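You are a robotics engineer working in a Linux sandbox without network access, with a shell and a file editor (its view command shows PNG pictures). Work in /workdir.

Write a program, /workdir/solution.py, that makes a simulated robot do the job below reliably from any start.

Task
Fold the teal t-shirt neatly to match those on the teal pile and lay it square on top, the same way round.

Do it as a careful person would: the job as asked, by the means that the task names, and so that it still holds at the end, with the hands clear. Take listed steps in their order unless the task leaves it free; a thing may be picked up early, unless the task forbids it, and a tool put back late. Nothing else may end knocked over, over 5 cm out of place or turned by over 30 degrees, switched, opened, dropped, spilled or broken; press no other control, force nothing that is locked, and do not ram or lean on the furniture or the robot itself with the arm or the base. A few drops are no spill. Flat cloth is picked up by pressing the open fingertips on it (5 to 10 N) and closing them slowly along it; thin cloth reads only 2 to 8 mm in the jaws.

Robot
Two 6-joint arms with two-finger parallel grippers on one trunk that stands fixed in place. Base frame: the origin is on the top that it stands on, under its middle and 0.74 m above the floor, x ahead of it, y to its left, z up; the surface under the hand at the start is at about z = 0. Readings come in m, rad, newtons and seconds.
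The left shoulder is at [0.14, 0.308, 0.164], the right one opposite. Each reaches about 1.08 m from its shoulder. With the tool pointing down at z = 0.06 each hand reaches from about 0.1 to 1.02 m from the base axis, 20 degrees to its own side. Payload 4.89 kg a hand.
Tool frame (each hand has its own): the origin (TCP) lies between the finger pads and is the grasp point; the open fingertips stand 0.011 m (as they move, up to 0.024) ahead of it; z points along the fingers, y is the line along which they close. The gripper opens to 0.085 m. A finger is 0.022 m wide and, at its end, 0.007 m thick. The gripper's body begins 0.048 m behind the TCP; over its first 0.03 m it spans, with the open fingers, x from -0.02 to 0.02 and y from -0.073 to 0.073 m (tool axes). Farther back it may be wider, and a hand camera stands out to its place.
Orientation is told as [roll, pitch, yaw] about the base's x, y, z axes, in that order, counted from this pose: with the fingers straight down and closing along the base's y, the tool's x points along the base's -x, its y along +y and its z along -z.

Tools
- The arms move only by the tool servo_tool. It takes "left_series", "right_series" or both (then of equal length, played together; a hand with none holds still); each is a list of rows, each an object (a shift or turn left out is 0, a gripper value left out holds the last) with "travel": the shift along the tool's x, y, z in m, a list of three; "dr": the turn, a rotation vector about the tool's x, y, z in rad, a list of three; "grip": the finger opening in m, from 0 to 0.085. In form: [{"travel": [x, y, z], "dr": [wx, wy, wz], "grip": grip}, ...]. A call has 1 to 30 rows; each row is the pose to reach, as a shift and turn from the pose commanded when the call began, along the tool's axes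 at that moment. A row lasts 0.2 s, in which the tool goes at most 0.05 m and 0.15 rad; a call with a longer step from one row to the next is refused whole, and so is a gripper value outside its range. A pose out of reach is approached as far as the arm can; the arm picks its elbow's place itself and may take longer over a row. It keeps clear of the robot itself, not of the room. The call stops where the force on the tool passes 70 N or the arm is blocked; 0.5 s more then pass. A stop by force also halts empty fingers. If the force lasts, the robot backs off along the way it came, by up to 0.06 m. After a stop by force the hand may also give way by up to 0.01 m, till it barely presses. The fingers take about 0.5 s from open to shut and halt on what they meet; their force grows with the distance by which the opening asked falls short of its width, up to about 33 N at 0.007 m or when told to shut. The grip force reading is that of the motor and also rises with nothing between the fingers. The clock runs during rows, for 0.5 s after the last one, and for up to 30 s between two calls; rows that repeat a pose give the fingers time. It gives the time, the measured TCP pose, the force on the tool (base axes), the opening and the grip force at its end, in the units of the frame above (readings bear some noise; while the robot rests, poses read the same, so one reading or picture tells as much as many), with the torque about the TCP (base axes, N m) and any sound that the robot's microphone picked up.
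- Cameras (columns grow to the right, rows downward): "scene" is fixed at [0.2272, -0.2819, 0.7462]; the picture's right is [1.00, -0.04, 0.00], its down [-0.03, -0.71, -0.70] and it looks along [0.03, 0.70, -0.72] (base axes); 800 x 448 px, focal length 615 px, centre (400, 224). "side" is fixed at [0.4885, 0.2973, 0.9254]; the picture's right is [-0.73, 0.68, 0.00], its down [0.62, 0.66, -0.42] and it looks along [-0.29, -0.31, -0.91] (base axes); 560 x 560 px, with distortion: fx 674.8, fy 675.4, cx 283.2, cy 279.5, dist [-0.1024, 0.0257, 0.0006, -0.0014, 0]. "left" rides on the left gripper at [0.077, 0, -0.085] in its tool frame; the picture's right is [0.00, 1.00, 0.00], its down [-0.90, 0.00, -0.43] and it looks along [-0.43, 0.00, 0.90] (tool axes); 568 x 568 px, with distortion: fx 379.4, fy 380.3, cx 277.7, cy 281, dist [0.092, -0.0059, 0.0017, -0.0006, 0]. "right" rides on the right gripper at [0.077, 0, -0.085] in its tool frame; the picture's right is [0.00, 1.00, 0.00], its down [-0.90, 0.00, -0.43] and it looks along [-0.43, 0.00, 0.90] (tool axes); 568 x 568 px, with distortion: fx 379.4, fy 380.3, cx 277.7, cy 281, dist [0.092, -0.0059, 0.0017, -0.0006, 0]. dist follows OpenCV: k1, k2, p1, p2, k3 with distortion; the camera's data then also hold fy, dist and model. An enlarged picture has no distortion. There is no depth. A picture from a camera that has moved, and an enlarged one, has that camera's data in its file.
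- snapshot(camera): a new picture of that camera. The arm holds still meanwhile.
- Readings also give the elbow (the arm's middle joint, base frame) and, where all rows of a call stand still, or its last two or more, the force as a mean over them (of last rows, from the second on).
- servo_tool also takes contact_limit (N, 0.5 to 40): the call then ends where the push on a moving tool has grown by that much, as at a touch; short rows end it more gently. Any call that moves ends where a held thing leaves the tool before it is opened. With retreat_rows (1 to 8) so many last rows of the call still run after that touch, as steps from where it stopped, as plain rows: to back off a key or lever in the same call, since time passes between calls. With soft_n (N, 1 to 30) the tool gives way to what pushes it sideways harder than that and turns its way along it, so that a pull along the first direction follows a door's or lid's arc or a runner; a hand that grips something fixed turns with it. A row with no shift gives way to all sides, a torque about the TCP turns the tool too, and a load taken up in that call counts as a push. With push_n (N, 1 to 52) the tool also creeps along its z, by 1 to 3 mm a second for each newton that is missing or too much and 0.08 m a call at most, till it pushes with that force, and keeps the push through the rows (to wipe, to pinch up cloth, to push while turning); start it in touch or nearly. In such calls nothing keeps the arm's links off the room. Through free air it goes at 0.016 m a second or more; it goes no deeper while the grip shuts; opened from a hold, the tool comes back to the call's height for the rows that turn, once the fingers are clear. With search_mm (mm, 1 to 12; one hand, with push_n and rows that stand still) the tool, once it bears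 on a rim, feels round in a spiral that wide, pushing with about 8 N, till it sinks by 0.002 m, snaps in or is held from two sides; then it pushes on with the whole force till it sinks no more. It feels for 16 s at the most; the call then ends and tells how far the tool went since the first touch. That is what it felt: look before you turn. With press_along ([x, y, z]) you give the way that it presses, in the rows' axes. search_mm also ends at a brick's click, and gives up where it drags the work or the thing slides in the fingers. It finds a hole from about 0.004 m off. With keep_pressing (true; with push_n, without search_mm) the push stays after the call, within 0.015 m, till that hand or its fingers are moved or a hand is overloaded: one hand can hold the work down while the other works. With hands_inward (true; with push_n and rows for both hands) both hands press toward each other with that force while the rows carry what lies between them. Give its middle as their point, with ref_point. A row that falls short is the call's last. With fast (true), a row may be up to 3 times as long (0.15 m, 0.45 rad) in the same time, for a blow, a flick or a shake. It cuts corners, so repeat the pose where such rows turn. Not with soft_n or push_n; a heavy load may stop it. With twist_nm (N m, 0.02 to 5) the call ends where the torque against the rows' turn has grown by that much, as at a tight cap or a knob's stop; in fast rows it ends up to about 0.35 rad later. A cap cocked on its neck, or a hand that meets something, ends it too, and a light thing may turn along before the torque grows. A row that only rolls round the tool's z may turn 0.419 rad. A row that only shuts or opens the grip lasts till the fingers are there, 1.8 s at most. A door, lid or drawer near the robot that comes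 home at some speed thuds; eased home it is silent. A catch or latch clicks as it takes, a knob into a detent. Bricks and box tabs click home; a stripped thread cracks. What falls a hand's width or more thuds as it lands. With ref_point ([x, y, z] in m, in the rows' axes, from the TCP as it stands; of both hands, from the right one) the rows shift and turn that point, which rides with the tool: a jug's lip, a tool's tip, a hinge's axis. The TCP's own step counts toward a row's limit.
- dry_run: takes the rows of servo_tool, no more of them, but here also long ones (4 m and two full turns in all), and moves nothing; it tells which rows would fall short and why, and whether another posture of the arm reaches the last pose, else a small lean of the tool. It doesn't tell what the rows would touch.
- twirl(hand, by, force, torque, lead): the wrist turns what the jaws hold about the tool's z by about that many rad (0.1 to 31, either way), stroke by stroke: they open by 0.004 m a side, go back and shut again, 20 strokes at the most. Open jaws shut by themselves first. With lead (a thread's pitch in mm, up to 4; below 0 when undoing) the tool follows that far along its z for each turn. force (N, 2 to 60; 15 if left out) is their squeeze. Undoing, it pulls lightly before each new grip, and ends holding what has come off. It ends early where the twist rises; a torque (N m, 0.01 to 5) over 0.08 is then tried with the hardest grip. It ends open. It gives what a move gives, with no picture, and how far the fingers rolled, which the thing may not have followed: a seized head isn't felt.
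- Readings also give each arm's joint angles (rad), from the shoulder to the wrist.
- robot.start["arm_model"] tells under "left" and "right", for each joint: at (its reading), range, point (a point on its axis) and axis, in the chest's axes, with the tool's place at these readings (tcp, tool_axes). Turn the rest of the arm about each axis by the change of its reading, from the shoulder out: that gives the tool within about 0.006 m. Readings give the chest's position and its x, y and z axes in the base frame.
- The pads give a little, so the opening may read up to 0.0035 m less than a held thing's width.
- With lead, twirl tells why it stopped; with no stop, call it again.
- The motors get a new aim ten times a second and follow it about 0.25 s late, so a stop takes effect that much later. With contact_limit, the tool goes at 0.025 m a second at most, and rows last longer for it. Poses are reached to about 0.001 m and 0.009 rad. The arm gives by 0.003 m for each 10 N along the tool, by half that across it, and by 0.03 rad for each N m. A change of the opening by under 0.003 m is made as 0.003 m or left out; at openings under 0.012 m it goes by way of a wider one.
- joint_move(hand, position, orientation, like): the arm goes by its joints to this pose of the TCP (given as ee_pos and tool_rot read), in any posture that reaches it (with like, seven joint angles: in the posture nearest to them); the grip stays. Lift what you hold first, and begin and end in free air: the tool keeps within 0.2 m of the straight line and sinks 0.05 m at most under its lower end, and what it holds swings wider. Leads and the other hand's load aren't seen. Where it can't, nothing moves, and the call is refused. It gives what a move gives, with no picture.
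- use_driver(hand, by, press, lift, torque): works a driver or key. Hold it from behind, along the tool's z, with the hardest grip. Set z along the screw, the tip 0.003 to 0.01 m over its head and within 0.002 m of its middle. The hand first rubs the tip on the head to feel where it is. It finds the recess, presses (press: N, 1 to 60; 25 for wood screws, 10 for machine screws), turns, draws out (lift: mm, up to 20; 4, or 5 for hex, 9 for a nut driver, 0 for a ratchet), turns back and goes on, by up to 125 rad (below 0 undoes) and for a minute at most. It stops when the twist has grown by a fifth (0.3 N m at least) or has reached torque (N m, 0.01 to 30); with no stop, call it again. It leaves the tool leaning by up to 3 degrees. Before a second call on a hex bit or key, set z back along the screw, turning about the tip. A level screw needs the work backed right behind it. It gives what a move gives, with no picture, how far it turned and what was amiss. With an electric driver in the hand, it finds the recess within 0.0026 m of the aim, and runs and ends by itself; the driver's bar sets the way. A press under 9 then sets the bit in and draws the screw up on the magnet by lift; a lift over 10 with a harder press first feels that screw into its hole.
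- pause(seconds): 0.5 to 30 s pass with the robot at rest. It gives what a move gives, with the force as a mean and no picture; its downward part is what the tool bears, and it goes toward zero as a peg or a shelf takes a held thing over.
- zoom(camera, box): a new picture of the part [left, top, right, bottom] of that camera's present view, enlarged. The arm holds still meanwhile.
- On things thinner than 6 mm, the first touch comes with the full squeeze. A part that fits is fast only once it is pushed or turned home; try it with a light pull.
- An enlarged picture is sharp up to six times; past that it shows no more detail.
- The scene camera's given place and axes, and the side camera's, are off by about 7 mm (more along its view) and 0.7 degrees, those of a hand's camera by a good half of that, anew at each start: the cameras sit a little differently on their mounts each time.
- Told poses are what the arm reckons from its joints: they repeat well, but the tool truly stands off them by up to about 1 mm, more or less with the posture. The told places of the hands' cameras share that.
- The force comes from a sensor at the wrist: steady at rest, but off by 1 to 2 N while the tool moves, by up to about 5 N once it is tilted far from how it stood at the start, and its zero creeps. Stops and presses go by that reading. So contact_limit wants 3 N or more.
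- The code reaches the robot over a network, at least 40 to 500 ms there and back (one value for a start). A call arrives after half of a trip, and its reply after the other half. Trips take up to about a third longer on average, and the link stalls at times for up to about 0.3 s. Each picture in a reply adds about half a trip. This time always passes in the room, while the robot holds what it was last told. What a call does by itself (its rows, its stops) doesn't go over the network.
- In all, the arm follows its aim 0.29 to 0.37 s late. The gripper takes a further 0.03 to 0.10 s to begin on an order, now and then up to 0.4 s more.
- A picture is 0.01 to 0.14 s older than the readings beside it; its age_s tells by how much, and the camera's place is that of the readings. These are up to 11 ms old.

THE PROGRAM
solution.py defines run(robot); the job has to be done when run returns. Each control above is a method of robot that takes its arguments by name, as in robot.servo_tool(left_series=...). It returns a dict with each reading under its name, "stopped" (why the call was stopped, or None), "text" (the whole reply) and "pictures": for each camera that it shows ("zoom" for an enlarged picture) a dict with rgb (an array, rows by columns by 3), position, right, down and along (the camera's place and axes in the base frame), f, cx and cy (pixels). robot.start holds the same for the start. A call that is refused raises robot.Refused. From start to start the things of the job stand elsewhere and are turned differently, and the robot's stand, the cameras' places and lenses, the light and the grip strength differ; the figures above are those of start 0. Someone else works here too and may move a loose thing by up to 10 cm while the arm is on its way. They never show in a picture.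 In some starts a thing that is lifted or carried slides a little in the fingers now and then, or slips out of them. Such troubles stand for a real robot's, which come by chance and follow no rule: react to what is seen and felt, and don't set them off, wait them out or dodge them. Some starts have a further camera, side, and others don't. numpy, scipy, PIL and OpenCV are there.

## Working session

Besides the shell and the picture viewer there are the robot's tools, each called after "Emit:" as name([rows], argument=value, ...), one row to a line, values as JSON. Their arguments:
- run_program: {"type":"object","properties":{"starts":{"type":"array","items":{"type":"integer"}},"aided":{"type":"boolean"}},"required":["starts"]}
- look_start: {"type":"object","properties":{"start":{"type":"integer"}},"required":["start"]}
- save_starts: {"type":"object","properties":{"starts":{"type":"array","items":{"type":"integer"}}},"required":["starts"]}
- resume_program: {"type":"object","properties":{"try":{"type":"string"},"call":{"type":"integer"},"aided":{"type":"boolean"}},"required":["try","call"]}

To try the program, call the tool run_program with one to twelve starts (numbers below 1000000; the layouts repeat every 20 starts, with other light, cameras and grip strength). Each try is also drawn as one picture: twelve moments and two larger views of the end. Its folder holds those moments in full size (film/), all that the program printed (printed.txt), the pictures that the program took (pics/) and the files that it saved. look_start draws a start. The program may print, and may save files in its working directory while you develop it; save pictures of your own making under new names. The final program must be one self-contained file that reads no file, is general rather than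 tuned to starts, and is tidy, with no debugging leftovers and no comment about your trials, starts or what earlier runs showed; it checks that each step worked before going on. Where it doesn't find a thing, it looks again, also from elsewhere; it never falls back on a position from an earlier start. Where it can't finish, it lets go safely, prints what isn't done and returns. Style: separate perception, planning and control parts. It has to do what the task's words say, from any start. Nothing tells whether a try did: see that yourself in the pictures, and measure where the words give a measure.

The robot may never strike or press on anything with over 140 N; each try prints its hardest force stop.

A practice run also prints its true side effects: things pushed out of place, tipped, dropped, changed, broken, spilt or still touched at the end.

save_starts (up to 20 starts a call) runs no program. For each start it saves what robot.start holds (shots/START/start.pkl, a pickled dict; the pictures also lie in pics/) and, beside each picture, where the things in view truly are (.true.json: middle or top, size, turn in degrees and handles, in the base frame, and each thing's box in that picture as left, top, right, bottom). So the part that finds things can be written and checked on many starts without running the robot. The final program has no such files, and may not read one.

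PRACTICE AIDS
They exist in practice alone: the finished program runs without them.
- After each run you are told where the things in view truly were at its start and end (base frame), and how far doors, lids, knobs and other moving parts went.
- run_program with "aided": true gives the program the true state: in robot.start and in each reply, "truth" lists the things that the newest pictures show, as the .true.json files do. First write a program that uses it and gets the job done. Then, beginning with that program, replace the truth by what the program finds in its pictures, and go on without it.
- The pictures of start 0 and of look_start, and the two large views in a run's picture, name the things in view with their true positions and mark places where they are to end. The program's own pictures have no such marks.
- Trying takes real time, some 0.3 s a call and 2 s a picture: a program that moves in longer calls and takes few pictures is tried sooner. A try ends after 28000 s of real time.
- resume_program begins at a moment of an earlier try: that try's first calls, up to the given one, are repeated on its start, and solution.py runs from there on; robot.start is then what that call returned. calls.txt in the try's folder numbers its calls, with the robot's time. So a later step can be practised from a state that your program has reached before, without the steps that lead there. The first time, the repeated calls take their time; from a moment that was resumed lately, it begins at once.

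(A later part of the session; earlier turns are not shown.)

```bash
cd /workdir/dev; for f in common.py exp4.py exp5.py spy.py calib.py fake.py allfake.sh show.py tops.py piled.py ov.py dbg.py; do echo "### $f"; cat $f; done; ls ../runs; nproc; free -g
```

```text
### common.py
"""dev scaffolding: logging notes, resumed jobs"""
import sys,time,traceback,pickle,os,fcntl
sys.path[:0]=['/workdir/dev','/workdir/dev/src']
import job,moves,numpy as np
from job import *
from spy import Spy,log
from dbg import explain
BASE=dict(moves.TUNE); J=[None]
def note(*w):
    if w[0]=='plan':
        _,name,plan,choice,cell=w
        log('  plan',name,'cost %.0f margin %.3f'%(plan.cost,plan.margin),[c if not isinstance(c,(float,np.floating)) else round(float(c),2) for c in choice if not isinstance(c,dict)],'cpu %.1f'%time.process_time())
        if plan.margin<0.003: explain(cell,plan,0.003,log)
    elif w[0]=='piece':
        if moves.TUNE['spy']:
            for h in HANDS: J[0].view(h,'spy'+h[0])
    else: log('  #',*w)
job.note=note
def counter():
    with open('/tmp/counter','a+') as f:
        fcntl.flock(f,fcntl.LOCK_EX); f.seek(0); n=len(f.read()); f.write('x'); return n
def begin(robot,var,resumed=False):
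    s=Spy(robot); v=var(s.k) if callable(var) else var.get(s.k,{}); moves.TUNE.update(BASE); moves.TUNE.update(v); log('start',s.k,v,time.strftime('%H:%M:%S'))
    if resumed:
        st=pickle.load(open(f'/workdir/shots/{s.k%20}/start.pkl','rb')); s.start={**st,**{a:b for a,b in robot.start.items() if a!='pictures'}}
    j=J[0]=job.Job(s)
    if getattr(robot,'fake',None) is True: robot.job=j
    log('wall',j.wall,'left',j.left_edge); return j,s
def guarded(j,f):
    try: f(); log('DONE')
    except job.Setback as e:
        log('SETBACK',e); print('setback',e)
        for h in job.HANDS: j.view(h,'fail')
    except Exception: log(traceback.format_exc()); print('crash')
### exp4.py
import sys,time,traceback
sys.path[:0]=['/workdir/dev','/workdir/dev/src']
import job,moves,numpy as np
from spy import Spy,log
from dbg import explain
BASE=dict(moves.TUNE)
VAR={0:dict(turn=0.8),1:dict(turn=1.5,turn2=2.0,brush=0.0,thick=0.002),2:dict(turn=0.8,sleeve=(0.225,0.125),thick=0.010),3:dict(turn=0.1,turn2=-0.6,sleeve=(0.205,0.115)),
 4:dict(turn=1.5,sleeve=(0.225,0.125),arc=0.7,shift=0.04,back=0.008),6:dict(turn=0.1,turn2=-0.6,brush=0.0,hem_in=0.02),7:dict(turn=1.5,turn2=2.0,sleeve=(0.205,0.115),thick=0.002,rows=4),
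 9:dict(turn=0.1,hem_in=0.04,arc=0.95,shift=0.04,back='pinch'),12:dict(turn=0.8,sleeve=(0.205,0.115),brush=0.0,drag=0.07),15:dict(turn=1.5,thick=0.010,corner_in=0.03),
 16:dict(turn=0.1,sleeve=(0.225,0.125),rows=4),18:dict(turn=0.8,drag=0.07,corner_in=0.06,thick=0.004)}
def note(*w):
    if w[0]=='plan':
        _,name,plan,choice,cell=w
        log('  plan',name,'cost %.0f margin %.3f'%(plan.cost,plan.margin),[c if not isinstance(c,(float,np.floating)) else round(float(c),2) for c in choice if not isinstance(c,dict)],'cpu %.1f'%time.process_time())
        if plan.margin<0.003: explain(cell,plan,0.003,log)
    else: log('  #',*w)
job.note=note
def run(robot):
    s=Spy(robot); moves.TUNE.update(BASE); moves.TUNE.update(VAR.get(s.k,{})); log('start',s.k,VAR.get(s.k))
    j=job.Job(s)
    if hasattr(robot,"fake"): robot.job=j
    log('wall',j.wall,'left',j.left_edge)
    if not hasattr(robot,'fake'):
        from calib import calib
        calib(j,s)
    try: j.work(); log('DONE')
    except job.Setback as e:
        log('SETBACK',e); print('setback',e)
        for h in job.HANDS: j.view(h,'fail')
    except Exception: log(traceback.format_exc()); print('crash')
### exp5.py
from common import *
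VAR={0:dict(z=-0.0005,thick=0.002,corner_in=0.055,corner_u=0.07),18:dict(push=8,z=0.0,thick=0.002,corner_in=0.055,corner_u=0.07),12:dict(z=-0.0005,thick=0.005,corner_in=0.04,corner_u=0.07)}
def run(robot):
    j,s=begin(robot,VAR,True)
    def f():
        j.locate_pile(); j.middle=0.14
        blob=j.shirt_in(LEFT,'strip'); box,size=bounding_box(blob,np.pi/2); note('strip',box.origin,box.angle,box.score,size)
        j.fold_hem(blob,box,size); blob=j.look_at_shirt('packet'); box,size=bounding_box(blob,np.pi/2); note('packet',box.origin,box.angle,box.score,size)
        moves.TUNE['spy']=True
        j.turn_onto_pile(blob,box,size); moves.TUNE['spy']=False
        j.go_to_posts(); j.view(RIGHT,'piled')
    guarded(j,f)
### spy.py
"""development wrapper round the robot: logs calls to log.txt, keeps the truth, pickles pictures"""
import time,os,pickle,numpy as np
def log(*w):
    with open('log.txt','a') as f: print(*[np.round(x,3).tolist() if isinstance(x,(np.ndarray,float,np.floating)) else x for x in w],file=f)
class Spy:
    def __init__(s,robot):
        s.r=robot; s.start=robot.start; s.Refused=robot.Refused; s.n=0; s.t=robot.start.get('time',0); s.truth=robot.start.get('truth'); s.tag='pic'
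        s.k=int(os.getcwd().split('start')[-1].split('_')[0]); s.last=robot.start
    def shirt(s):
        for t in s.truth or []:
            if t['name']=='teal t-shirt': return t
    def __getattr__(s,name):
        def f(**k):
            t=time.time(); s.n+=1
            if getattr(s.r,'fake',None) is True: s.r.tag=s.tag
            r=getattr(s.r,name)(**k)
            if r.get('truth'): s.truth=r['truth']
            msg=f"[{s.n} {name[:5]}] {time.time()-t:.0f}s"
            if 'left_ee_pos' in r:
                n=len(k.get('left_series') or k.get('right_series') or [])
                msg+=f" n{n} sim {r['time']-s.t:.1f} t={r['time']} "+' '.join(f"{h[0]} {np.round(r[h+'_ee_pos'],3).tolist()} {np.round(r[h+'_tool_rot'],1).tolist()} F{r[h+'_contact_force']} o{r[h+'_opening']}" for h in('left','right')).replace(', ',',')
                s.t=r['time']; s.last=r
                if r['stopped']: msg+='\n     !! STOP '+r['stopped'][:160]
                for l in r['text'].split('\n'):
                    if 'out of reach' in l or 'sound' in l or 'heard' in l: msg+='\n     !! '+l[:200]
            for c,p in r.get('pictures',{}).items():
                pickle.dump({'pic':p,'truth':r.get('truth'),'reading':{a:b for a,b in s.last.items() if a not in('pictures',)}},open(f'{s.n:03d}_{s.tag}.pkl','wb')); msg+=f' {s.tag}'
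                sh=s.shirt()
                if sh and r.get('truth'): msg+=' '+str({a:b for a,b in sh.items() if a not in('name','box','corners')}).replace(', ',',').replace("'",'')
            log(msg)
            return r
        return f
### calib.py
"""asks dry_run about near-contact postures"""
from motion import *
import pickle
def calib(j,robot,n=40):
    rng=np.random.default_rng(robot.k); cell=j.cell; out=[]
    T=[([.53,.42,.06,0,0,0,.05],[.38,.42,.06,0,-.4,0,.05]),([.58,.43,.05,0,-.3,0,0],[.27,.33,.1,0,.3,.65,.05]),([.42,-.09,.05,0,-.2,0,.06],[.57,-.09,.05,0,.1,0,.06]),
       ([.16,-.24,.27,-.6,-.3,-1.4,0],[.18,-.39,.27,-.6,.2,-1.4,0]),([.5,.4,.6,0,-.7,0,.085],[.22,.33,.03,0,0,1.7,.05]),([.53,.3,.2,0,0,0,.0],[.38,.3,.2,0,-.3,3.1,.0])]
    while len(out)<n:
        P={h:(np.array(p,float)+rng.normal(size=7)*[.025,.025,.02,.15,.2,.15,0])[None] for h,p in zip(HANDS,T[rng.integers(len(T))])}
        M={h:cell.margins(h,P[h],np.zeros(1)) for h in HANDS}; a,b=M['left'][1],M['right'][1]
        if min(cell.arms[h].solve(P[h])[1][0] for h in HANDS)<0.1: continue
        g=min(cell.between(a,b)[0],cell.between(b,a)[0])
        if not -0.03<g<0.02: continue
        args={}
        for h,s in zip(HANDS,(1,-1)):
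            now=j.driver.poses[h]; R0=tool_axes(now[3:6]); rows=[]
            for off in ((0.05,0.2*s,0.05),(0,0,0)):
                rows.append(dict(travel=((P[h][0,:3]+off-now[:3])@R0).tolist(),dr=Rotation.from_matrix(R0.T@tool_axes(P[h][0,3:6])).as_rotvec().tolist(),grip=float(P[h][0,6])))
            args[h+'_series']=rows
        try: t=robot.r.dry_run(**args)['text']
        except Exception as e: t='EXC '+str(e)
        out.append((P,g,t))
    pickle.dump(out,open('calib.pk','wb'))
### fake.py
"""kinematic stand-in for the robot with drawn pictures of an ideal shirt"""
import sys,os,pickle,json,glob,numpy as np,cv2
sys.path[:0]=['/workdir/dev','/workdir/dev/src']
from shapes import *
from motion import tcp_to_tips
class Refused(Exception): pass
PILES={0:(0.231,-0.193,-65),1:(0.285,-0.275,-70),2:(0.359,-0.25,-118),3:(0.276,-0.252,-80),4:(0.31,-0.231,-91),5:(0.302,-0.407,-94),6:(0.297,-0.156,-64),7:(0.317,-0.326,-72),8:(0.22,-0.18,-93),9:(0.318,-0.351,-117),10:(0.216,-0.146,-84),11:(0.292,-0.238,-99),12:(0.34,-0.42,-95),13:(0.281,-0.236,-66),14:(0.304,-0.284,-109),15:(0.185,-0.202,-68),16:(0.3,-0.27,-90),17:(0.22,-0.141,-107),18:(0.422,-0.403,-62),19:(0.267,-0.168,-83)}
class Fake:
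    Refused=Refused; fake=True
    def __init__(s,k):
        s.k=k; s.start=pickle.load(open(f'/workdir/shots/{k}/start.pkl','rb')); s.t=0
        s.p={h:np.array(s.start[h+'_ee_pos']) for h in HANDS}; s.R={h:tool_axes(s.start[h+'_tool_rot']) for h in HANDS}; s.o={h:.085 for h in HANDS}
        s.heap=None
        for f in glob.glob(f'/workdir/shots/{k}/pics/*.true.json'):
            for t in json.load(open(f))['things']:
                if t['name']=='teal t-shirt': s.heap=t
        s.released={}
    def servo_tool(s,left_series=None,right_series=None,fast=False,**k):
        for h,rows in(('left',left_series),('right',right_series)):
            if rows is None: continue
            assert len(rows)<=30; n=len(rows); p0,R0=s.p[h],s.R[h]
            for r in rows[:4 if 'contact_limit' in k else None]:
                p=p0+R0@r['travel']; R=R0@Rotation.from_rotvec(r['dr']).as_matrix(); m=3 if fast else 1
                assert np.linalg.norm(p-s.p[h])<=0.05*m and Rotation.from_matrix(s.R[h].T@R).magnitude()<=0.15*m
                if s.o[h]==0 and r.get('grip',0)>0: s.released[h]=s.p[h]+0.024*s.R[h][:,2]
                s.p[h],s.R[h]=p,R; s.o[h]=r.get('grip',s.o[h])
        s.t+=0.2*n+0.8
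        r={'stopped':'contact' if 'contact_limit' in k else None,'text':'','time':round(s.t,1)}
        for h in HANDS:
            r[h+'_ee_pos']=s.p[h].tolist(); r[h+'_tool_rot']=Rotation.from_matrix(s.R[h]@TOOL_DOWN).as_euler('xyz').tolist()
            r[h+'_opening']=max(0.004,round(s.o[h],3)); r[h+'_contact_force']=[0,0,0]
        return r
    def shape(s):
        tips={h:(s.p[h]+0.024*s.R[h][:,2])[:2] for h in HANDS}; t=s.tag; w=FOLDED[0]/2
        if t.startswith("heap") or not s.job.pile or t.startswith("spy"):
            if s.heap: c,S=np.array(s.heap['centre'][:2]),np.array(s.heap['own_corners'][3][:2])
            else: c,S=np.array([.3,.15]),np.array([.25,.29])
            a=heading(S-c); return [c+(np.linalg.norm(S-c)+0.013 if i==0 else 0.09)*direction(a+i*np.pi/6) for i in range(12)]
        if t=='tail': return tips['right']+np.array([[.01,.40],[.07,.3],[.08,.1],[-.08,.1],[-.06,.32]])
        if t=='diag':
            S1,H2=s.released['right'][:2],tips['left']; a=heading(H2-S1)-np.arctan2(.17+.26,.45-.125)
            P=Placement((0,0),a+0); P.origin=S1-P.world((-.26,.125))
            return P.world(np.vstack([[(-.282,.117)],mirrored(TOP_EDGE),HALF_SHIRT[:9]]))
        g=s.job.layout() if not hasattr(s,'g') else s.g; s.g=g
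        if t=='half': return g.world(np.vstack([[(-w,.028),(-.078,.018)],mirrored(TOP_EDGE[:3]),HALF_SHIRT[:9],[(-w,LENGTH)]]))
        L=LENGTH if t=='strip' else 0.24
        return g.world([(-w,.02),(-.058,0),(.058,0),(w,.02),(w,L),(-w,L)])
    def snapshot(s,camera):
        p=dict(s.start['pictures'][camera]); R=s.R[camera]
        p.update(position=s.p[camera]+R@(.077,0,-.085),right=R@(0,1,0),down=R@(-.903,0,-.43),along=R@(-.43,0,.903)); im=np.zeros((568,568,3),np.uint8); im[:]=(170,160,130); p['rgb']=im
        v=View(p)
        def draw(poly,z,col): poly=traced(list(poly)+[poly[0]]); cv2.fillPoly(im,[np.int32(v.project(np.c_[poly,np.full(len(poly),z)])*16)],col,shift=4)
        x,y,a=PILES[s.k]; P=Placement((x,y),np.radians(a-90))
        draw(P.world(rectangle((.2,.232))),.035,(30,110,105)); draw(P.world(rectangle((.08,.05))+(0,.07)),.035,(200,200,190))
        draw(np.array(s.shape()),.005,(30,110,105))
        return {'pictures':{camera:p}}
if __name__=='__main__':
    import importlib; m=importlib.import_module(sys.argv[1])
    for k in map(int,sys.argv[2:]):
        os.system(f'rm -rf /tmp/f_start{k}'); os.makedirs(f'/tmp/f_start{k}'); os.chdir(f'/tmp/f_start{k}'); m.run(Fake(k))
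### allfake.sh
#!/bin/bash
# allfake.sh module starts...
m=$1; shift; cd /workdir/dev
printf "%s\n" "$@" | OMP_NUM_THREADS=1 xargs -P2 -n1 python fake.py $m >/dev/null
for k in "$@"; do echo "== $k $(grep -E '^  plan' /tmp/f_start$k/log.txt | awk '$6<0.012 || $2=="hang" || $4>60 {printf "%s:%s/%s", $2,$4,$6; for(i=7;i<=NF-2;i++) printf "%s",$i; printf " "}') $(tail -1 /tmp/f_start$k/log.txt | cut -c1-80)"; grep why /tmp/f_start$k/log.txt | cut -c7-190 | head -${WHY:-4}; done
### show.py
import sys,pickle,cv2,numpy as np,glob,os
def upright(p):
    im=p['rgb']; r,d=p['right'],p['down']
    if abs(p['along'][2])<0.8 and d[2]>0.3: im=im[::-1,::-1]
    return np.ascontiguousarray(im)
def load(f):
    if f.endswith('.pkl'): return upright(pickle.load(open(f,'rb'))['pic'])
    return cv2.imread(f)[...,::-1].copy()
if __name__=='__main__':
    h=int(sys.argv[1]); n=int(sys.argv[2]); ims=[]
    for f in sys.argv[3:]:
        im=load(f); im=cv2.resize(im,(int(im.shape[1]*h/im.shape[0]),h),interpolation=cv2.INTER_AREA)
        cv2.putText(im,f.replace('runs/','').replace('start','s').replace('.pkl','').replace('.png',''),(3,14),0,0.45,(255,0,0),1); ims.append(im)
    rows=[np.hstack(ims[i:i+n]) for i in range(0,len(ims),n)]; W=max(r.shape[1] for r in rows)
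    cv2.imwrite('/workdir/dev/v.png',np.vstack([np.pad(r,((0,0),(0,W-r.shape[1]),(0,0))) for r in rows])[...,::-1])
### tops.py
"""top-down montage: tops.py N scale files...  (x up, y left)"""
import sys,pickle,cv2,numpy as np
sys.path.insert(0,'/workdir/dev/src')
from vision import *
def topimg(f,cell=0.0015,low=(0.08,-0.3),high=(0.76,0.65),z=0.006):
    d=pickle.load(open(f,'rb')); t=TopMap(View(d['pic']),z,low,high,cell); im=t.rgb.copy()
    for x in np.arange(-0.1,0.9,0.1):
        for y in np.arange(-0.8,0.9,0.1):
            i=t.index((x,y)); cv2.drawMarker(im,(int(i[1]),int(i[0])),(255,255,0) if abs(y)>0.01 else (255,0,255),cv2.MARKER_CROSS,5)
    for s in d['truth'] or []:
        if s['name']=='teal t-shirt':
            for c in s['own_corners']+[s['neck']]:
                i=t.index(c[:2]); cv2.circle(im,(int(i[1]),int(i[0])),3,(255,0,0),1)
    im=np.ascontiguousarray(im[::-1,::-1]); cv2.putText(im,f.replace('runs/','').replace('start','s').replace('.pkl',''),(3,14),0,0.45,(255,0,0),1)
    return im
def montage(ims,n):
    H=max(i.shape[0] for i in ims); ims=[np.pad(i,((0,H-i.shape[0]),(0,2),(0,0))) for i in ims]
    rows=[np.hstack(ims[i:i+n]) for i in range(0,len(ims),n)]; W=max(r.shape[1] for r in rows)
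    cv2.imwrite('/workdir/dev/v.png',np.vstack([np.pad(r,((0,2),(0,W-r.shape[1]),(0,0))) for r in rows])[...,::-1])
if __name__=='__main__':
    montage([topimg(f,float(sys.argv[2])/1000) for f in sys.argv[3:]],int(sys.argv[1]))
### piled.py
"""piled.py N files: top-down view in the true pile's frame (collar up), with its outline and +-2.5 cm"""
import sys,pickle,cv2,numpy as np,re,os
sys.path[:0]=['/workdir/dev','/workdir/dev/src']
from shapes import *
from tops import montage
from fake import PILES
PILES.update({12:(0.341,-0.41,-103),16:(0.285,-0.274,-64)})
def img(f,z=0.055,c=0.0009):
    d=pickle.load(open(f,'rb')); k=int(re.search(r'start(\d+)',f).group(1)); x,y,a=PILES[k%20]
    for t in d['truth'] or []:
        if t['name'].startswith('folded') and t['centre'][2]>0.02: x,y,a=*t['centre'][:2],t['yaw']
    P=Placement((x,y),np.radians(a-90)); u,dd=np.meshgrid(np.arange(-.16,.16,c),np.arange(-.175,.175,c))
    W=P.world(np.stack([u,dd],-1)); px=View(d['pic']).project(np.dstack([W,np.full_like(u,z)])).astype(np.float32)
    im=cv2.remap(d['pic']['rgb'],px[...,0],px[...,1],cv2.INTER_CUBIC); I=lambda p:(int((p[0]+.16)/c),int((p[1]+.175)/c))
    cv2.rectangle(im,I((-.1075,-.122)),I((.1075,.122)),(255,255,0),1)
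    lab=f.replace('runs/','').replace('start','s').replace('.pkl','')
    for s in d['truth'] or []:
        if s['name']=='teal t-shirt':
            for q in s['own_corners']+[s['neck'],s['centre']]: cv2.circle(im,I(P.local(q[:2])),3,(255,0,0),1)
            lab+=' z%.3f'%s['top_z']
    cv2.putText(im,lab,(3,14),0,0.45,(255,0,0),1); return im
if __name__=='__main__': montage([img(f) for f in sys.argv[2:]],int(sys.argv[1]))
### ov.py
import sys,glob; sys.path[:0]=['/workdir/dev','/workdir/dev/src']
from tops import *
from shapes import *
def blob_of(f,z=0.005):
    d=pickle.load(open(f,'rb')); t=[t for t in d['truth'] if t['name']=='teal t-shirt'][0]
    return min(teal_blobs(View(d['pic']),z),key=lambda b:np.linalg.norm(b.centre-t['centre'][:2])),t
def over(f,polys,c=0.0011,lo=(0.2,-0.17),hi=(0.66,0.42)):
    im=topimg(f,c,lo,hi,0.005)
    for p,col in polys: cv2.polylines(im,[np.int32(np.c_[(hi[1]-p[:,1])/c,(hi[0]-p[:,0])/c]*16)],False,col,1,cv2.LINE_AA,4)
    return im
### dbg.py
from motion import *
def explain(cell,plan,lim=0.012,out=print):
    P={h:np.vstack([p[h] for p in plan.pieces]) for h in HANDS}
    E={h:cell.arms[h].solve(P[h]) for h in HANDS}
    for h,o in(HANDS,HANDS[::-1]):
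        room,ends=cell.margins(h,P[h],np.zeros(len(P[h]))); b=cell.between(ends,E[o][2]); rad=Arm.RADII
        worst=np.minimum(room,b); bad=np.where(worst<lim)[0]
        for grp in np.split(bad,np.where(np.diff(bad)>1)[0]+1):
            if not len(grp): continue
            i=grp[worst[grp].argmin()]
            g=segment_gaps(ends[0,i,4:,None],ends[1,i,4:,None],E[o][2][0,i,None],E[o][2][1,i,None])-rad[4:,None]-rad-cell.KEEP_OUT
            a,c=np.unravel_index(g.argmin(),g.shape)
            out('      why',h,'%d-%d/%d'%(grp[0],grp[-1],len(room)),np.round(P[h][i],2),'room %.3f slack %.2f wall %.3f between %.3f (%d,%d)'%(room[i],E[h][1][i],(cell.wall-ends[:,i,:,0].max(0)-rad).min(),b[i],a+4,c),np.round(E[h][0][i],2))
002_start0
003_start15
003_start2
003_start4
004_start0
004_start10
004_start14
004_start15
004_start18
004_start2
004_start3
004_start4
004_start5
004_start6
004_start7
004_start9
005_start0
005_start1
005_start12
005_start15
005_start16
005_start18
005_start2
005_start3
005_start4
005_start6
005_start7
005_start9
006_start0
007_start18
2
               total        used        free      shared  buff/cache   available
Mem:               3           0           3           0           0           3
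Swap:              0           0           0
```

```bash
cd /workdir; ls runs/005_start0 runs/005_start0/film | head -60; cat runs/005_start0/log.txt | cut -c1-220 | head -120
```

```text
runs/005_start0:
002_pile.pkl
003_heap.pkl
005_heap2.pkl
009_tail.pkl
015_diag.pkl
022_half.pkl
028_strip.pkl
034_packet.pkl
035_pile.pkl
042_piled.pkl
calls.txt
film
film.png
log.txt
pics
printed.txt
solution.py

runs/005_start0/film:
00_0s.png
01_12s.png
02_22s.png
03_35s.png
04_49s.png
05_60s.png
06_65s.png
07_80s.png
08_92s.png
09_108s.png
10_117s.png
11_125s.png
start 0 {'turn': 0.8}
wall 0.68 left 0.638
  plan posts cost 3 margin 0.061 [None] cpu 0.6
[1 servo] 3s n6 sim 2.4 t=2.4 l [0.448,0.15,0.593] [0.0,0.2,0.0] F[0.2,-0.5,-0.3] o0.0851 r [0.349,-0.28,0.516] [0.0,0.3,-0.0] F[-0.4,0.3,-0.5] o0.0851
[2 snaps] 2s pile {centre: [0.268,0.213,0.026],top_z: 0.08,own_corners: [[0.223,0.173,0.006],[0.233,0.226,0.002],[0.288,0.184,0.001],[0.22,0.351,0.007]],lies_open: 0.2,neck: [0.294,0.262,0.002]}
  # pile [0.231, -0.198] -248.199 0.884
[3 snaps] 2s heap {centre: [0.268,0.213,0.026],top_z: 0.08,own_corners: [[0.223,0.173,0.006],[0.233,0.226,0.002],[0.288,0.184,0.001],[0.22,0.351,0.007]],lies_open: 0.2,neck: [0.294,0.262,0.002]}
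  plan aside cost 2 margin 0.077 [] cpu 0.8
[4 servo] 2s n5 sim 3.1 t=5.5 l [0.34,0.487,0.523] [0.0,0.2,-0.0] F[0.2,-0.7,0.4] o0.0851 r [0.349,-0.28,0.516] [0.0,0.3,-0.0] F[-0.2,0.3,-0.9] o0.0851
[5 snaps] 2s heap2 {centre: [0.268,0.213,0.026],top_z: 0.08,own_corners: [[0.223,0.173,0.006],[0.233,0.226,0.002],[0.288,0.184,0.001],[0.22,0.351,0.007]],lies_open: 0.2,neck: [0.294,0.262,0.002]}
  plan hang cost 28 margin 0.023 [1.89, 2, 0.28] cpu 2.9
[6 servo] 8s n16 sim 6.8 t=12.3 l [0.0,0.847,0.462] [0.0,-0.2,1.8] F[0.6,0.0,0.1] o0.0851 r [0.21,0.322,0.049] [-0.0,-0.2,1.9] F[0.3,0.8,-0.2] o0.0499
[7 servo] 46s n11 sim 3.1 t=15.4 l [0.0,0.847,0.462] [0.0,-0.2,1.8] F[0.8,0.0,0.0] o0.0851 r [0.233,0.33,0.039] [-0.0,-0.2,1.9] F[-0.2,0.8,-1.4] o0.0044
[8 servo] 92s n29 sim 6.7 t=22.1 l [0.448,0.255,0.356] [-0.0,0.0,-0.4] F[0.3,0.9,-0.2] o0.0851 r [0.449,-0.111,0.384] [-0.0,-0.7,0.8] F[0.1,2.6,-0.2] o0.0039
[9 snaps] 6s tail {centre: [0.457,-0.031,0.105],top_z: 0.379,own_corners: [[0.412,-0.03,0.008],[0.452,0.198,0.003],[0.511,0.051,0.006],[0.476,-0.092,0.376]],lies_open: 0.25,neck: [0.511,-0.101,0.105]}
  # tail [0.444, 0.196] 1.726 0.513
  plan take cost 11 margin 0.033 [0.15] cpu 3.2
[10 servo] 27s n6 sim 3.0 t=25.1 l [0.445,0.191,0.048] [-0.0,0.0,0.2] F[1.0,0.5,0.3] o0.0499 r [0.449,-0.111,0.384] [-0.0,-0.7,0.8] F[0.0,2.7,-0.1] o0.0039
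[11 servo] 82s n11 sim 3.2 t=28.3 l [0.448,0.167,0.038] [-0.0,0.0,0.2] F[0.6,0.9,0.3] o0.0028 r [0.449,-0.11,0.384] [-0.0,-0.7,0.8] F[0.1,2.4,-0.4] o0.0039
[12 servo] 68s n8 sim 2.7 t=31.0 l [0.38,0.3,0.424] [-0.0,0.0,0.0] F[0.0,-0.3,-1.2] o0.0028 r [0.368,-0.209,0.424] [-0.0,-0.7,0.7] F[0.1,1.9,-0.1] o0.0039
[13 servo] 80s n10 sim 3.6 t=34.6 l [0.38,0.358,0.424] [-0.0,0.0,0.0] F[0.6,-2.0,-0.8] o0.0028 r [0.368,-0.208,0.424] [-0.0,-0.7,0.7] F[0.5,4.8,-0.7] o0.0039
     !! STOP stopped in row 10 (left hand): the force on the tool changed by as much as was asked; the commanded pose now lies on the row's line, as far along as the tool go
  plan lay cost 14 margin 0.024 [0.7, 0.2] cpu 3.7
[14 servo] 149s n29 sim 7.3 t=41.9 l [0.621,0.359,0.046] [-0.0,-0.4,0.0] F[0.7,1.4,-0.5] o0.0028 r [0.504,0.036,0.454] [0.0,0.2,0.7] F[0.0,0.6,-1.0] o0.0851
[15 snaps] 7s diag {centre: [0.538,0.085,0.005],top_z: 0.042,own_corners: [[0.492,0.131,0.002],[0.638,0.36,0.031],[0.304,0.192,0.011],[0.675,-0.175,0.001]],lies_open: 0.71,neck: [0.409,-0.07,0.002]}
  # sleeve [0.408, -0.086] 0.767 0.888 1
  plan lay cost 27 margin 0.009 [0.77, None, 0.04] cpu 4.8
[16 servo] 76s n7 sim 4.1 t=46.0 l [0.622,0.368,0.045] [-0.4,-0.4,0.0] F[1.1,2.4,-0.3] o0.0028 r [0.31,0.194,0.048] [-0.0,0.0,0.8] F[0.7,0.0,0.5] o0.0504
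[17 servo] 66s n11 sim 3.1 t=49.1 l [0.622,0.368,0.045] [-0.4,-0.4,0.0] F[1.1,2.3,-0.2] o0.0028 r [0.327,0.176,0.038] [-0.0,0.0,0.8] F[0.0,0.7,-1.2] o0.0039
[18 servo] 97s n20 sim 5.0 t=54.1 l [0.279,0.359,0.502] [0.0,0.0,1.6] F[0.4,1.0,-0.4] o0.0028 r [0.184,0.034,0.581] [0.0,-0.0,1.6] F[0.7,0.8,-1.0] o0.0032
[19 servo] 111s n23 sim 5.6 t=59.7 l [0.546,0.361,0.035] [-0.4,0.0,1.6] F[1.3,1.0,-0.1] o0.0028 r [0.467,0.034,0.034] [-0.4,-0.0,1.6] F[0.4,0.6,1.0] o0.0032
[20 servo] 39s n7 sim 2.4 t=62.1 l [0.504,0.36,0.093] [-0.0,-0.0,1.6] F[0.6,0.8,0.1] o0.04 r [0.424,0.034,0.092] [-0.0,0.0,1.6] F[0.6,0.3,-1.6] o0.04
  plan posts cost 4 margin 0.057 [None] cpu 5.1
[21 servo] 4s n7 sim 2.8 t=64.9 l [0.447,0.146,0.594] [0.0,0.2,0.0] F[0.3,0.0,0.2] o0.0849 r [0.331,-0.198,0.427] [0.0,0.3,0.0] F[0.3,-0.2,-1.1] o0.0851
[22 snaps] 3s half {centre: [0.495,0.14,0.006],top_z: 0.037,own_corners: [[0.374,0.368,0.002],[0.539,0.373,0.007],[0.452,0.034,0.007],[0.269,0.049,0.001]],lies_open: 0.68,neck: [0.528,-0.074,0.002]}
  # half [0.541, -0.083] 1.562 0.547 [-0.076, -0.072] 0.122 False
  plan fold cost 22 margin 0.023 [0, 0, 0.25] cpu 6.2
[23 servo] 4s n8 sim 4.4 t=69.3 l [0.361,0.351,0.048] [-0.0,0.0,1.6] F[0.7,-0.1,-0.8] o0.0504 r [0.272,0.044,0.047] [-0.0,0.0,1.6] F[0.1,0.3,-0.1] o0.0504
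[24 servo] 53s n11 sim 3.2 t=72.5 l [0.386,0.351,0.038] [-0.0,0.0,1.6] F[0.5,-0.1,-0.5] o0.0023 r [0.296,0.043,0.038] [-0.0,0.0,1.6] F[-0.3,1.0,-0.6] o0.0021
[25 servo] 63s n8 sim 2.5 t=75.0 l [0.458,0.351,0.038] [0.2,0.0,1.6] F[0.4,-0.8,-0.3] o0.0023 r [0.542,0.042,0.037] [0.2,0.0,1.6] F[-1.0,0.5,-1.8] o0.0021
[26 servo] 37s n7 sim 2.5 t=77.5 l [0.504,0.35,0.094] [-0.0,0.0,1.6] F[0.1,0.1,0.1] o0.04 r [0.589,0.042,0.093] [0.0,0.0,1.6] F[-0.3,0.1,-0.6] o0.04
  plan posts cost 4 margin 0.023 [None] cpu 6.4
[27 servo] 8s n7 sim 2.6 t=80.1 l [0.447,0.145,0.594] [0.0,0.2,-0.0] F[-0.2,0.1,0.0] o0.0851 r [0.331,-0.199,0.426] [0.0,0.3,0.0] F[-0.8,0.4,-1.1] o0.0851
[28 snaps] 3s strip {centre: [0.517,0.141,0.008],top_z: 0.036,own_corners: [[0.439,0.371,0.011],[0.538,0.374,0.007],[0.46,0.032,0.011],[0.559,0.047,0.018]],lies_open: 0.52,neck: [0.525,-0.073,0.002]}
  # strip [0.513, 0.157] 1.571 0.92 [0.214, 0.478]
  plan fold cost 27 margin 0.015 [0, 0, 0.45] cpu 8.6
[29 servo] 5s n9 sim 5.4 t=85.5 l [0.582,0.393,0.049] [-0.0,0.0,-0.0] F[1.0,0.5,0.5] o0.0504 r [0.428,0.37,0.05] [-0.0,-0.4,0.0] F[1.0,0.0,0.5] o0.0497
[30 servo] 41s n11 sim 3.3 t=88.8 l [0.582,0.368,0.04] [-0.1,0.0,-0.0] F[0.9,1.1,0.2] o0.0023 r [0.426,0.345,0.04] [-0.1,-0.4,0.0] F[0.7,0.5,0.1] o0.0023
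[31 servo] 65s n13 sim 3.5 t=92.3 l [0.582,-0.057,0.043] [0.4,0.0,-0.0] F[0.6,-1.1,0.6] o0.0023 r [0.427,-0.058,0.046] [0.4,-0.4,-0.0] F[-0.9,1.9,0.8] o0.0023
[32 servo] 29s n7 sim 2.4 t=94.7 l [0.581,-0.099,0.101] [0.0,-0.0,0.0] F[0.4,0.4,0.3] o0.0396 r [0.427,-0.101,0.103] [-0.0,-0.4,0.0] F[0.5,0.3,-0.1] o0.0405
  plan posts cost 5 margin 0.024 [None] cpu 8.7
[33 servo] 3s n7 sim 2.4 t=97.1 l [0.447,0.145,0.593] [0.0,0.2,0.0] F[0.7,0.0,-0.7] o0.0851 r [0.331,-0.199,0.426] [0.0,0.3,0.0] F[-0.2,0.2,-1.9] o0.0851
[34 snaps] 2s packet {centre: [0.515,0.049,0.014],top_z: 0.046,own_corners: [[0.441,-0.073,0.013],[0.548,-0.066,0.009],[0.458,0.03,0.009],[0.557,0.047,0.013]],lies_open: 0.27,neck: [0.527,-0.073,0.002]}
  # packet [0.512, 0.037] 1.552 0.935 [0.216, 0.239]
[35 snaps] 2s pile {centre: [0.515,0.049,0.014],top_z: 0.046,own_corners: [[0.441,-0.073,0.013],[0.548,-0.066,0.009],[0.458,0.03,0.009],[0.557,0.047,0.013]],lies_open: 0.27,neck: [0.527,-0.073,0.002]}
  # pile [0.23, -0.197] -247.62 0.888
  plan lay cost 51 margin 0.009 [1, 1, 0.4, -0.02] cpu 15.9
[36 servo] 12s n8 sim 11.1 t=108.2 l [0.431,-0.068,0.048] [0.1,-0.3,-0.0] F[1.1,1.6,0.0] o0.0651 r [0.586,-0.074,0.046] [0.1,0.0,-0.0] F[0.3,0.4,0.0] o0.0649
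[37 servo] 46s n11 sim 3.1 t=111.3 l [0.429,-0.039,0.04] [0.2,-0.3,-0.0] F[1.0,0.9,0.3] o0.0044 r [0.586,-0.044,0.04] [0.2,-0.0,-0.0] F[-0.3,0.8,-0.5] o0.006
[38 servo] 81s n23 sim 5.6 t=116.9 l [0.079,-0.17,0.272] [-0.4,-0.3,-1.2] F[1.2,-0.2,-0.4] o0.0039 r [0.138,-0.317,0.272] [-0.4,0.0,-1.2] F[-0.4,-0.2,-0.9] o0.006
[39 servo] 61s n10 sim 2.9 t=119.8 l [0.277,-0.093,0.079] [-0.4,-0.1,-1.2] F[-0.4,-0.3,2.6] o0.0039 r [0.338,-0.243,0.08] [-0.5,0.4,-1.2] F[-1.0,0.9,-0.6] o0.006
[40 servo] 50s n7 sim 2.4 t=122.2 l [0.316,-0.077,0.136] [0.0,-0.1,-1.2] F[0.7,0.3,-0.8] o0.0405 r [0.377,-0.228,0.138] [-0.0,0.4,-1.2] F[-0.4,1.4,-1.2] o0.0405
  plan posts cost 3 margin 0.057 [None] cpu 16.2
[41 servo] 9s n6 sim 2.3 t=124.5 l [0.448,0.144,0.594] [0.0,0.2,-0.0] F[0.6,-0.2,-0.6] o0.0851 r [0.373,-0.198,0.415] [-0.0,0.4,-0.0] F[0.3,0.7,-0.8] o0.0851
[42 snaps] 2s piled {centre: [0.292,-0.175,0.047],top_z: 0.09,own_corners: [[0.269,-0.083,0.073],[0.321,-0.228,0.074],[0.338,-0.104,0.053],[0.358,-0.139,0.008]],lies_open: 0.29,neck: [0.446,-0.142,0.006]}
DONE
```

```bash
cd /workdir; python dev/tops.py 4 1.9 runs/005_start{0,18,4}/*_{diag,half,strip,packet}.pkl; ls runs/005_start{0,18,4}/*_{diag,half,strip,packet}.pkl
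```

```text
runs/005_start0/015_diag.pkl
runs/005_start0/022_half.pkl
runs/005_start0/028_strip.pkl
runs/005_start0/034_packet.pkl
runs/005_start18/015_diag.pkl
runs/005_start18/022_half.pkl
runs/005_start18/028_strip.pkl
runs/005_start18/034_packet.pkl
runs/005_start4/015_diag.pkl
runs/005_start4/022_half.pkl
runs/005_start4/028_strip.pkl
runs/005_start4/034_packet.pkl
```

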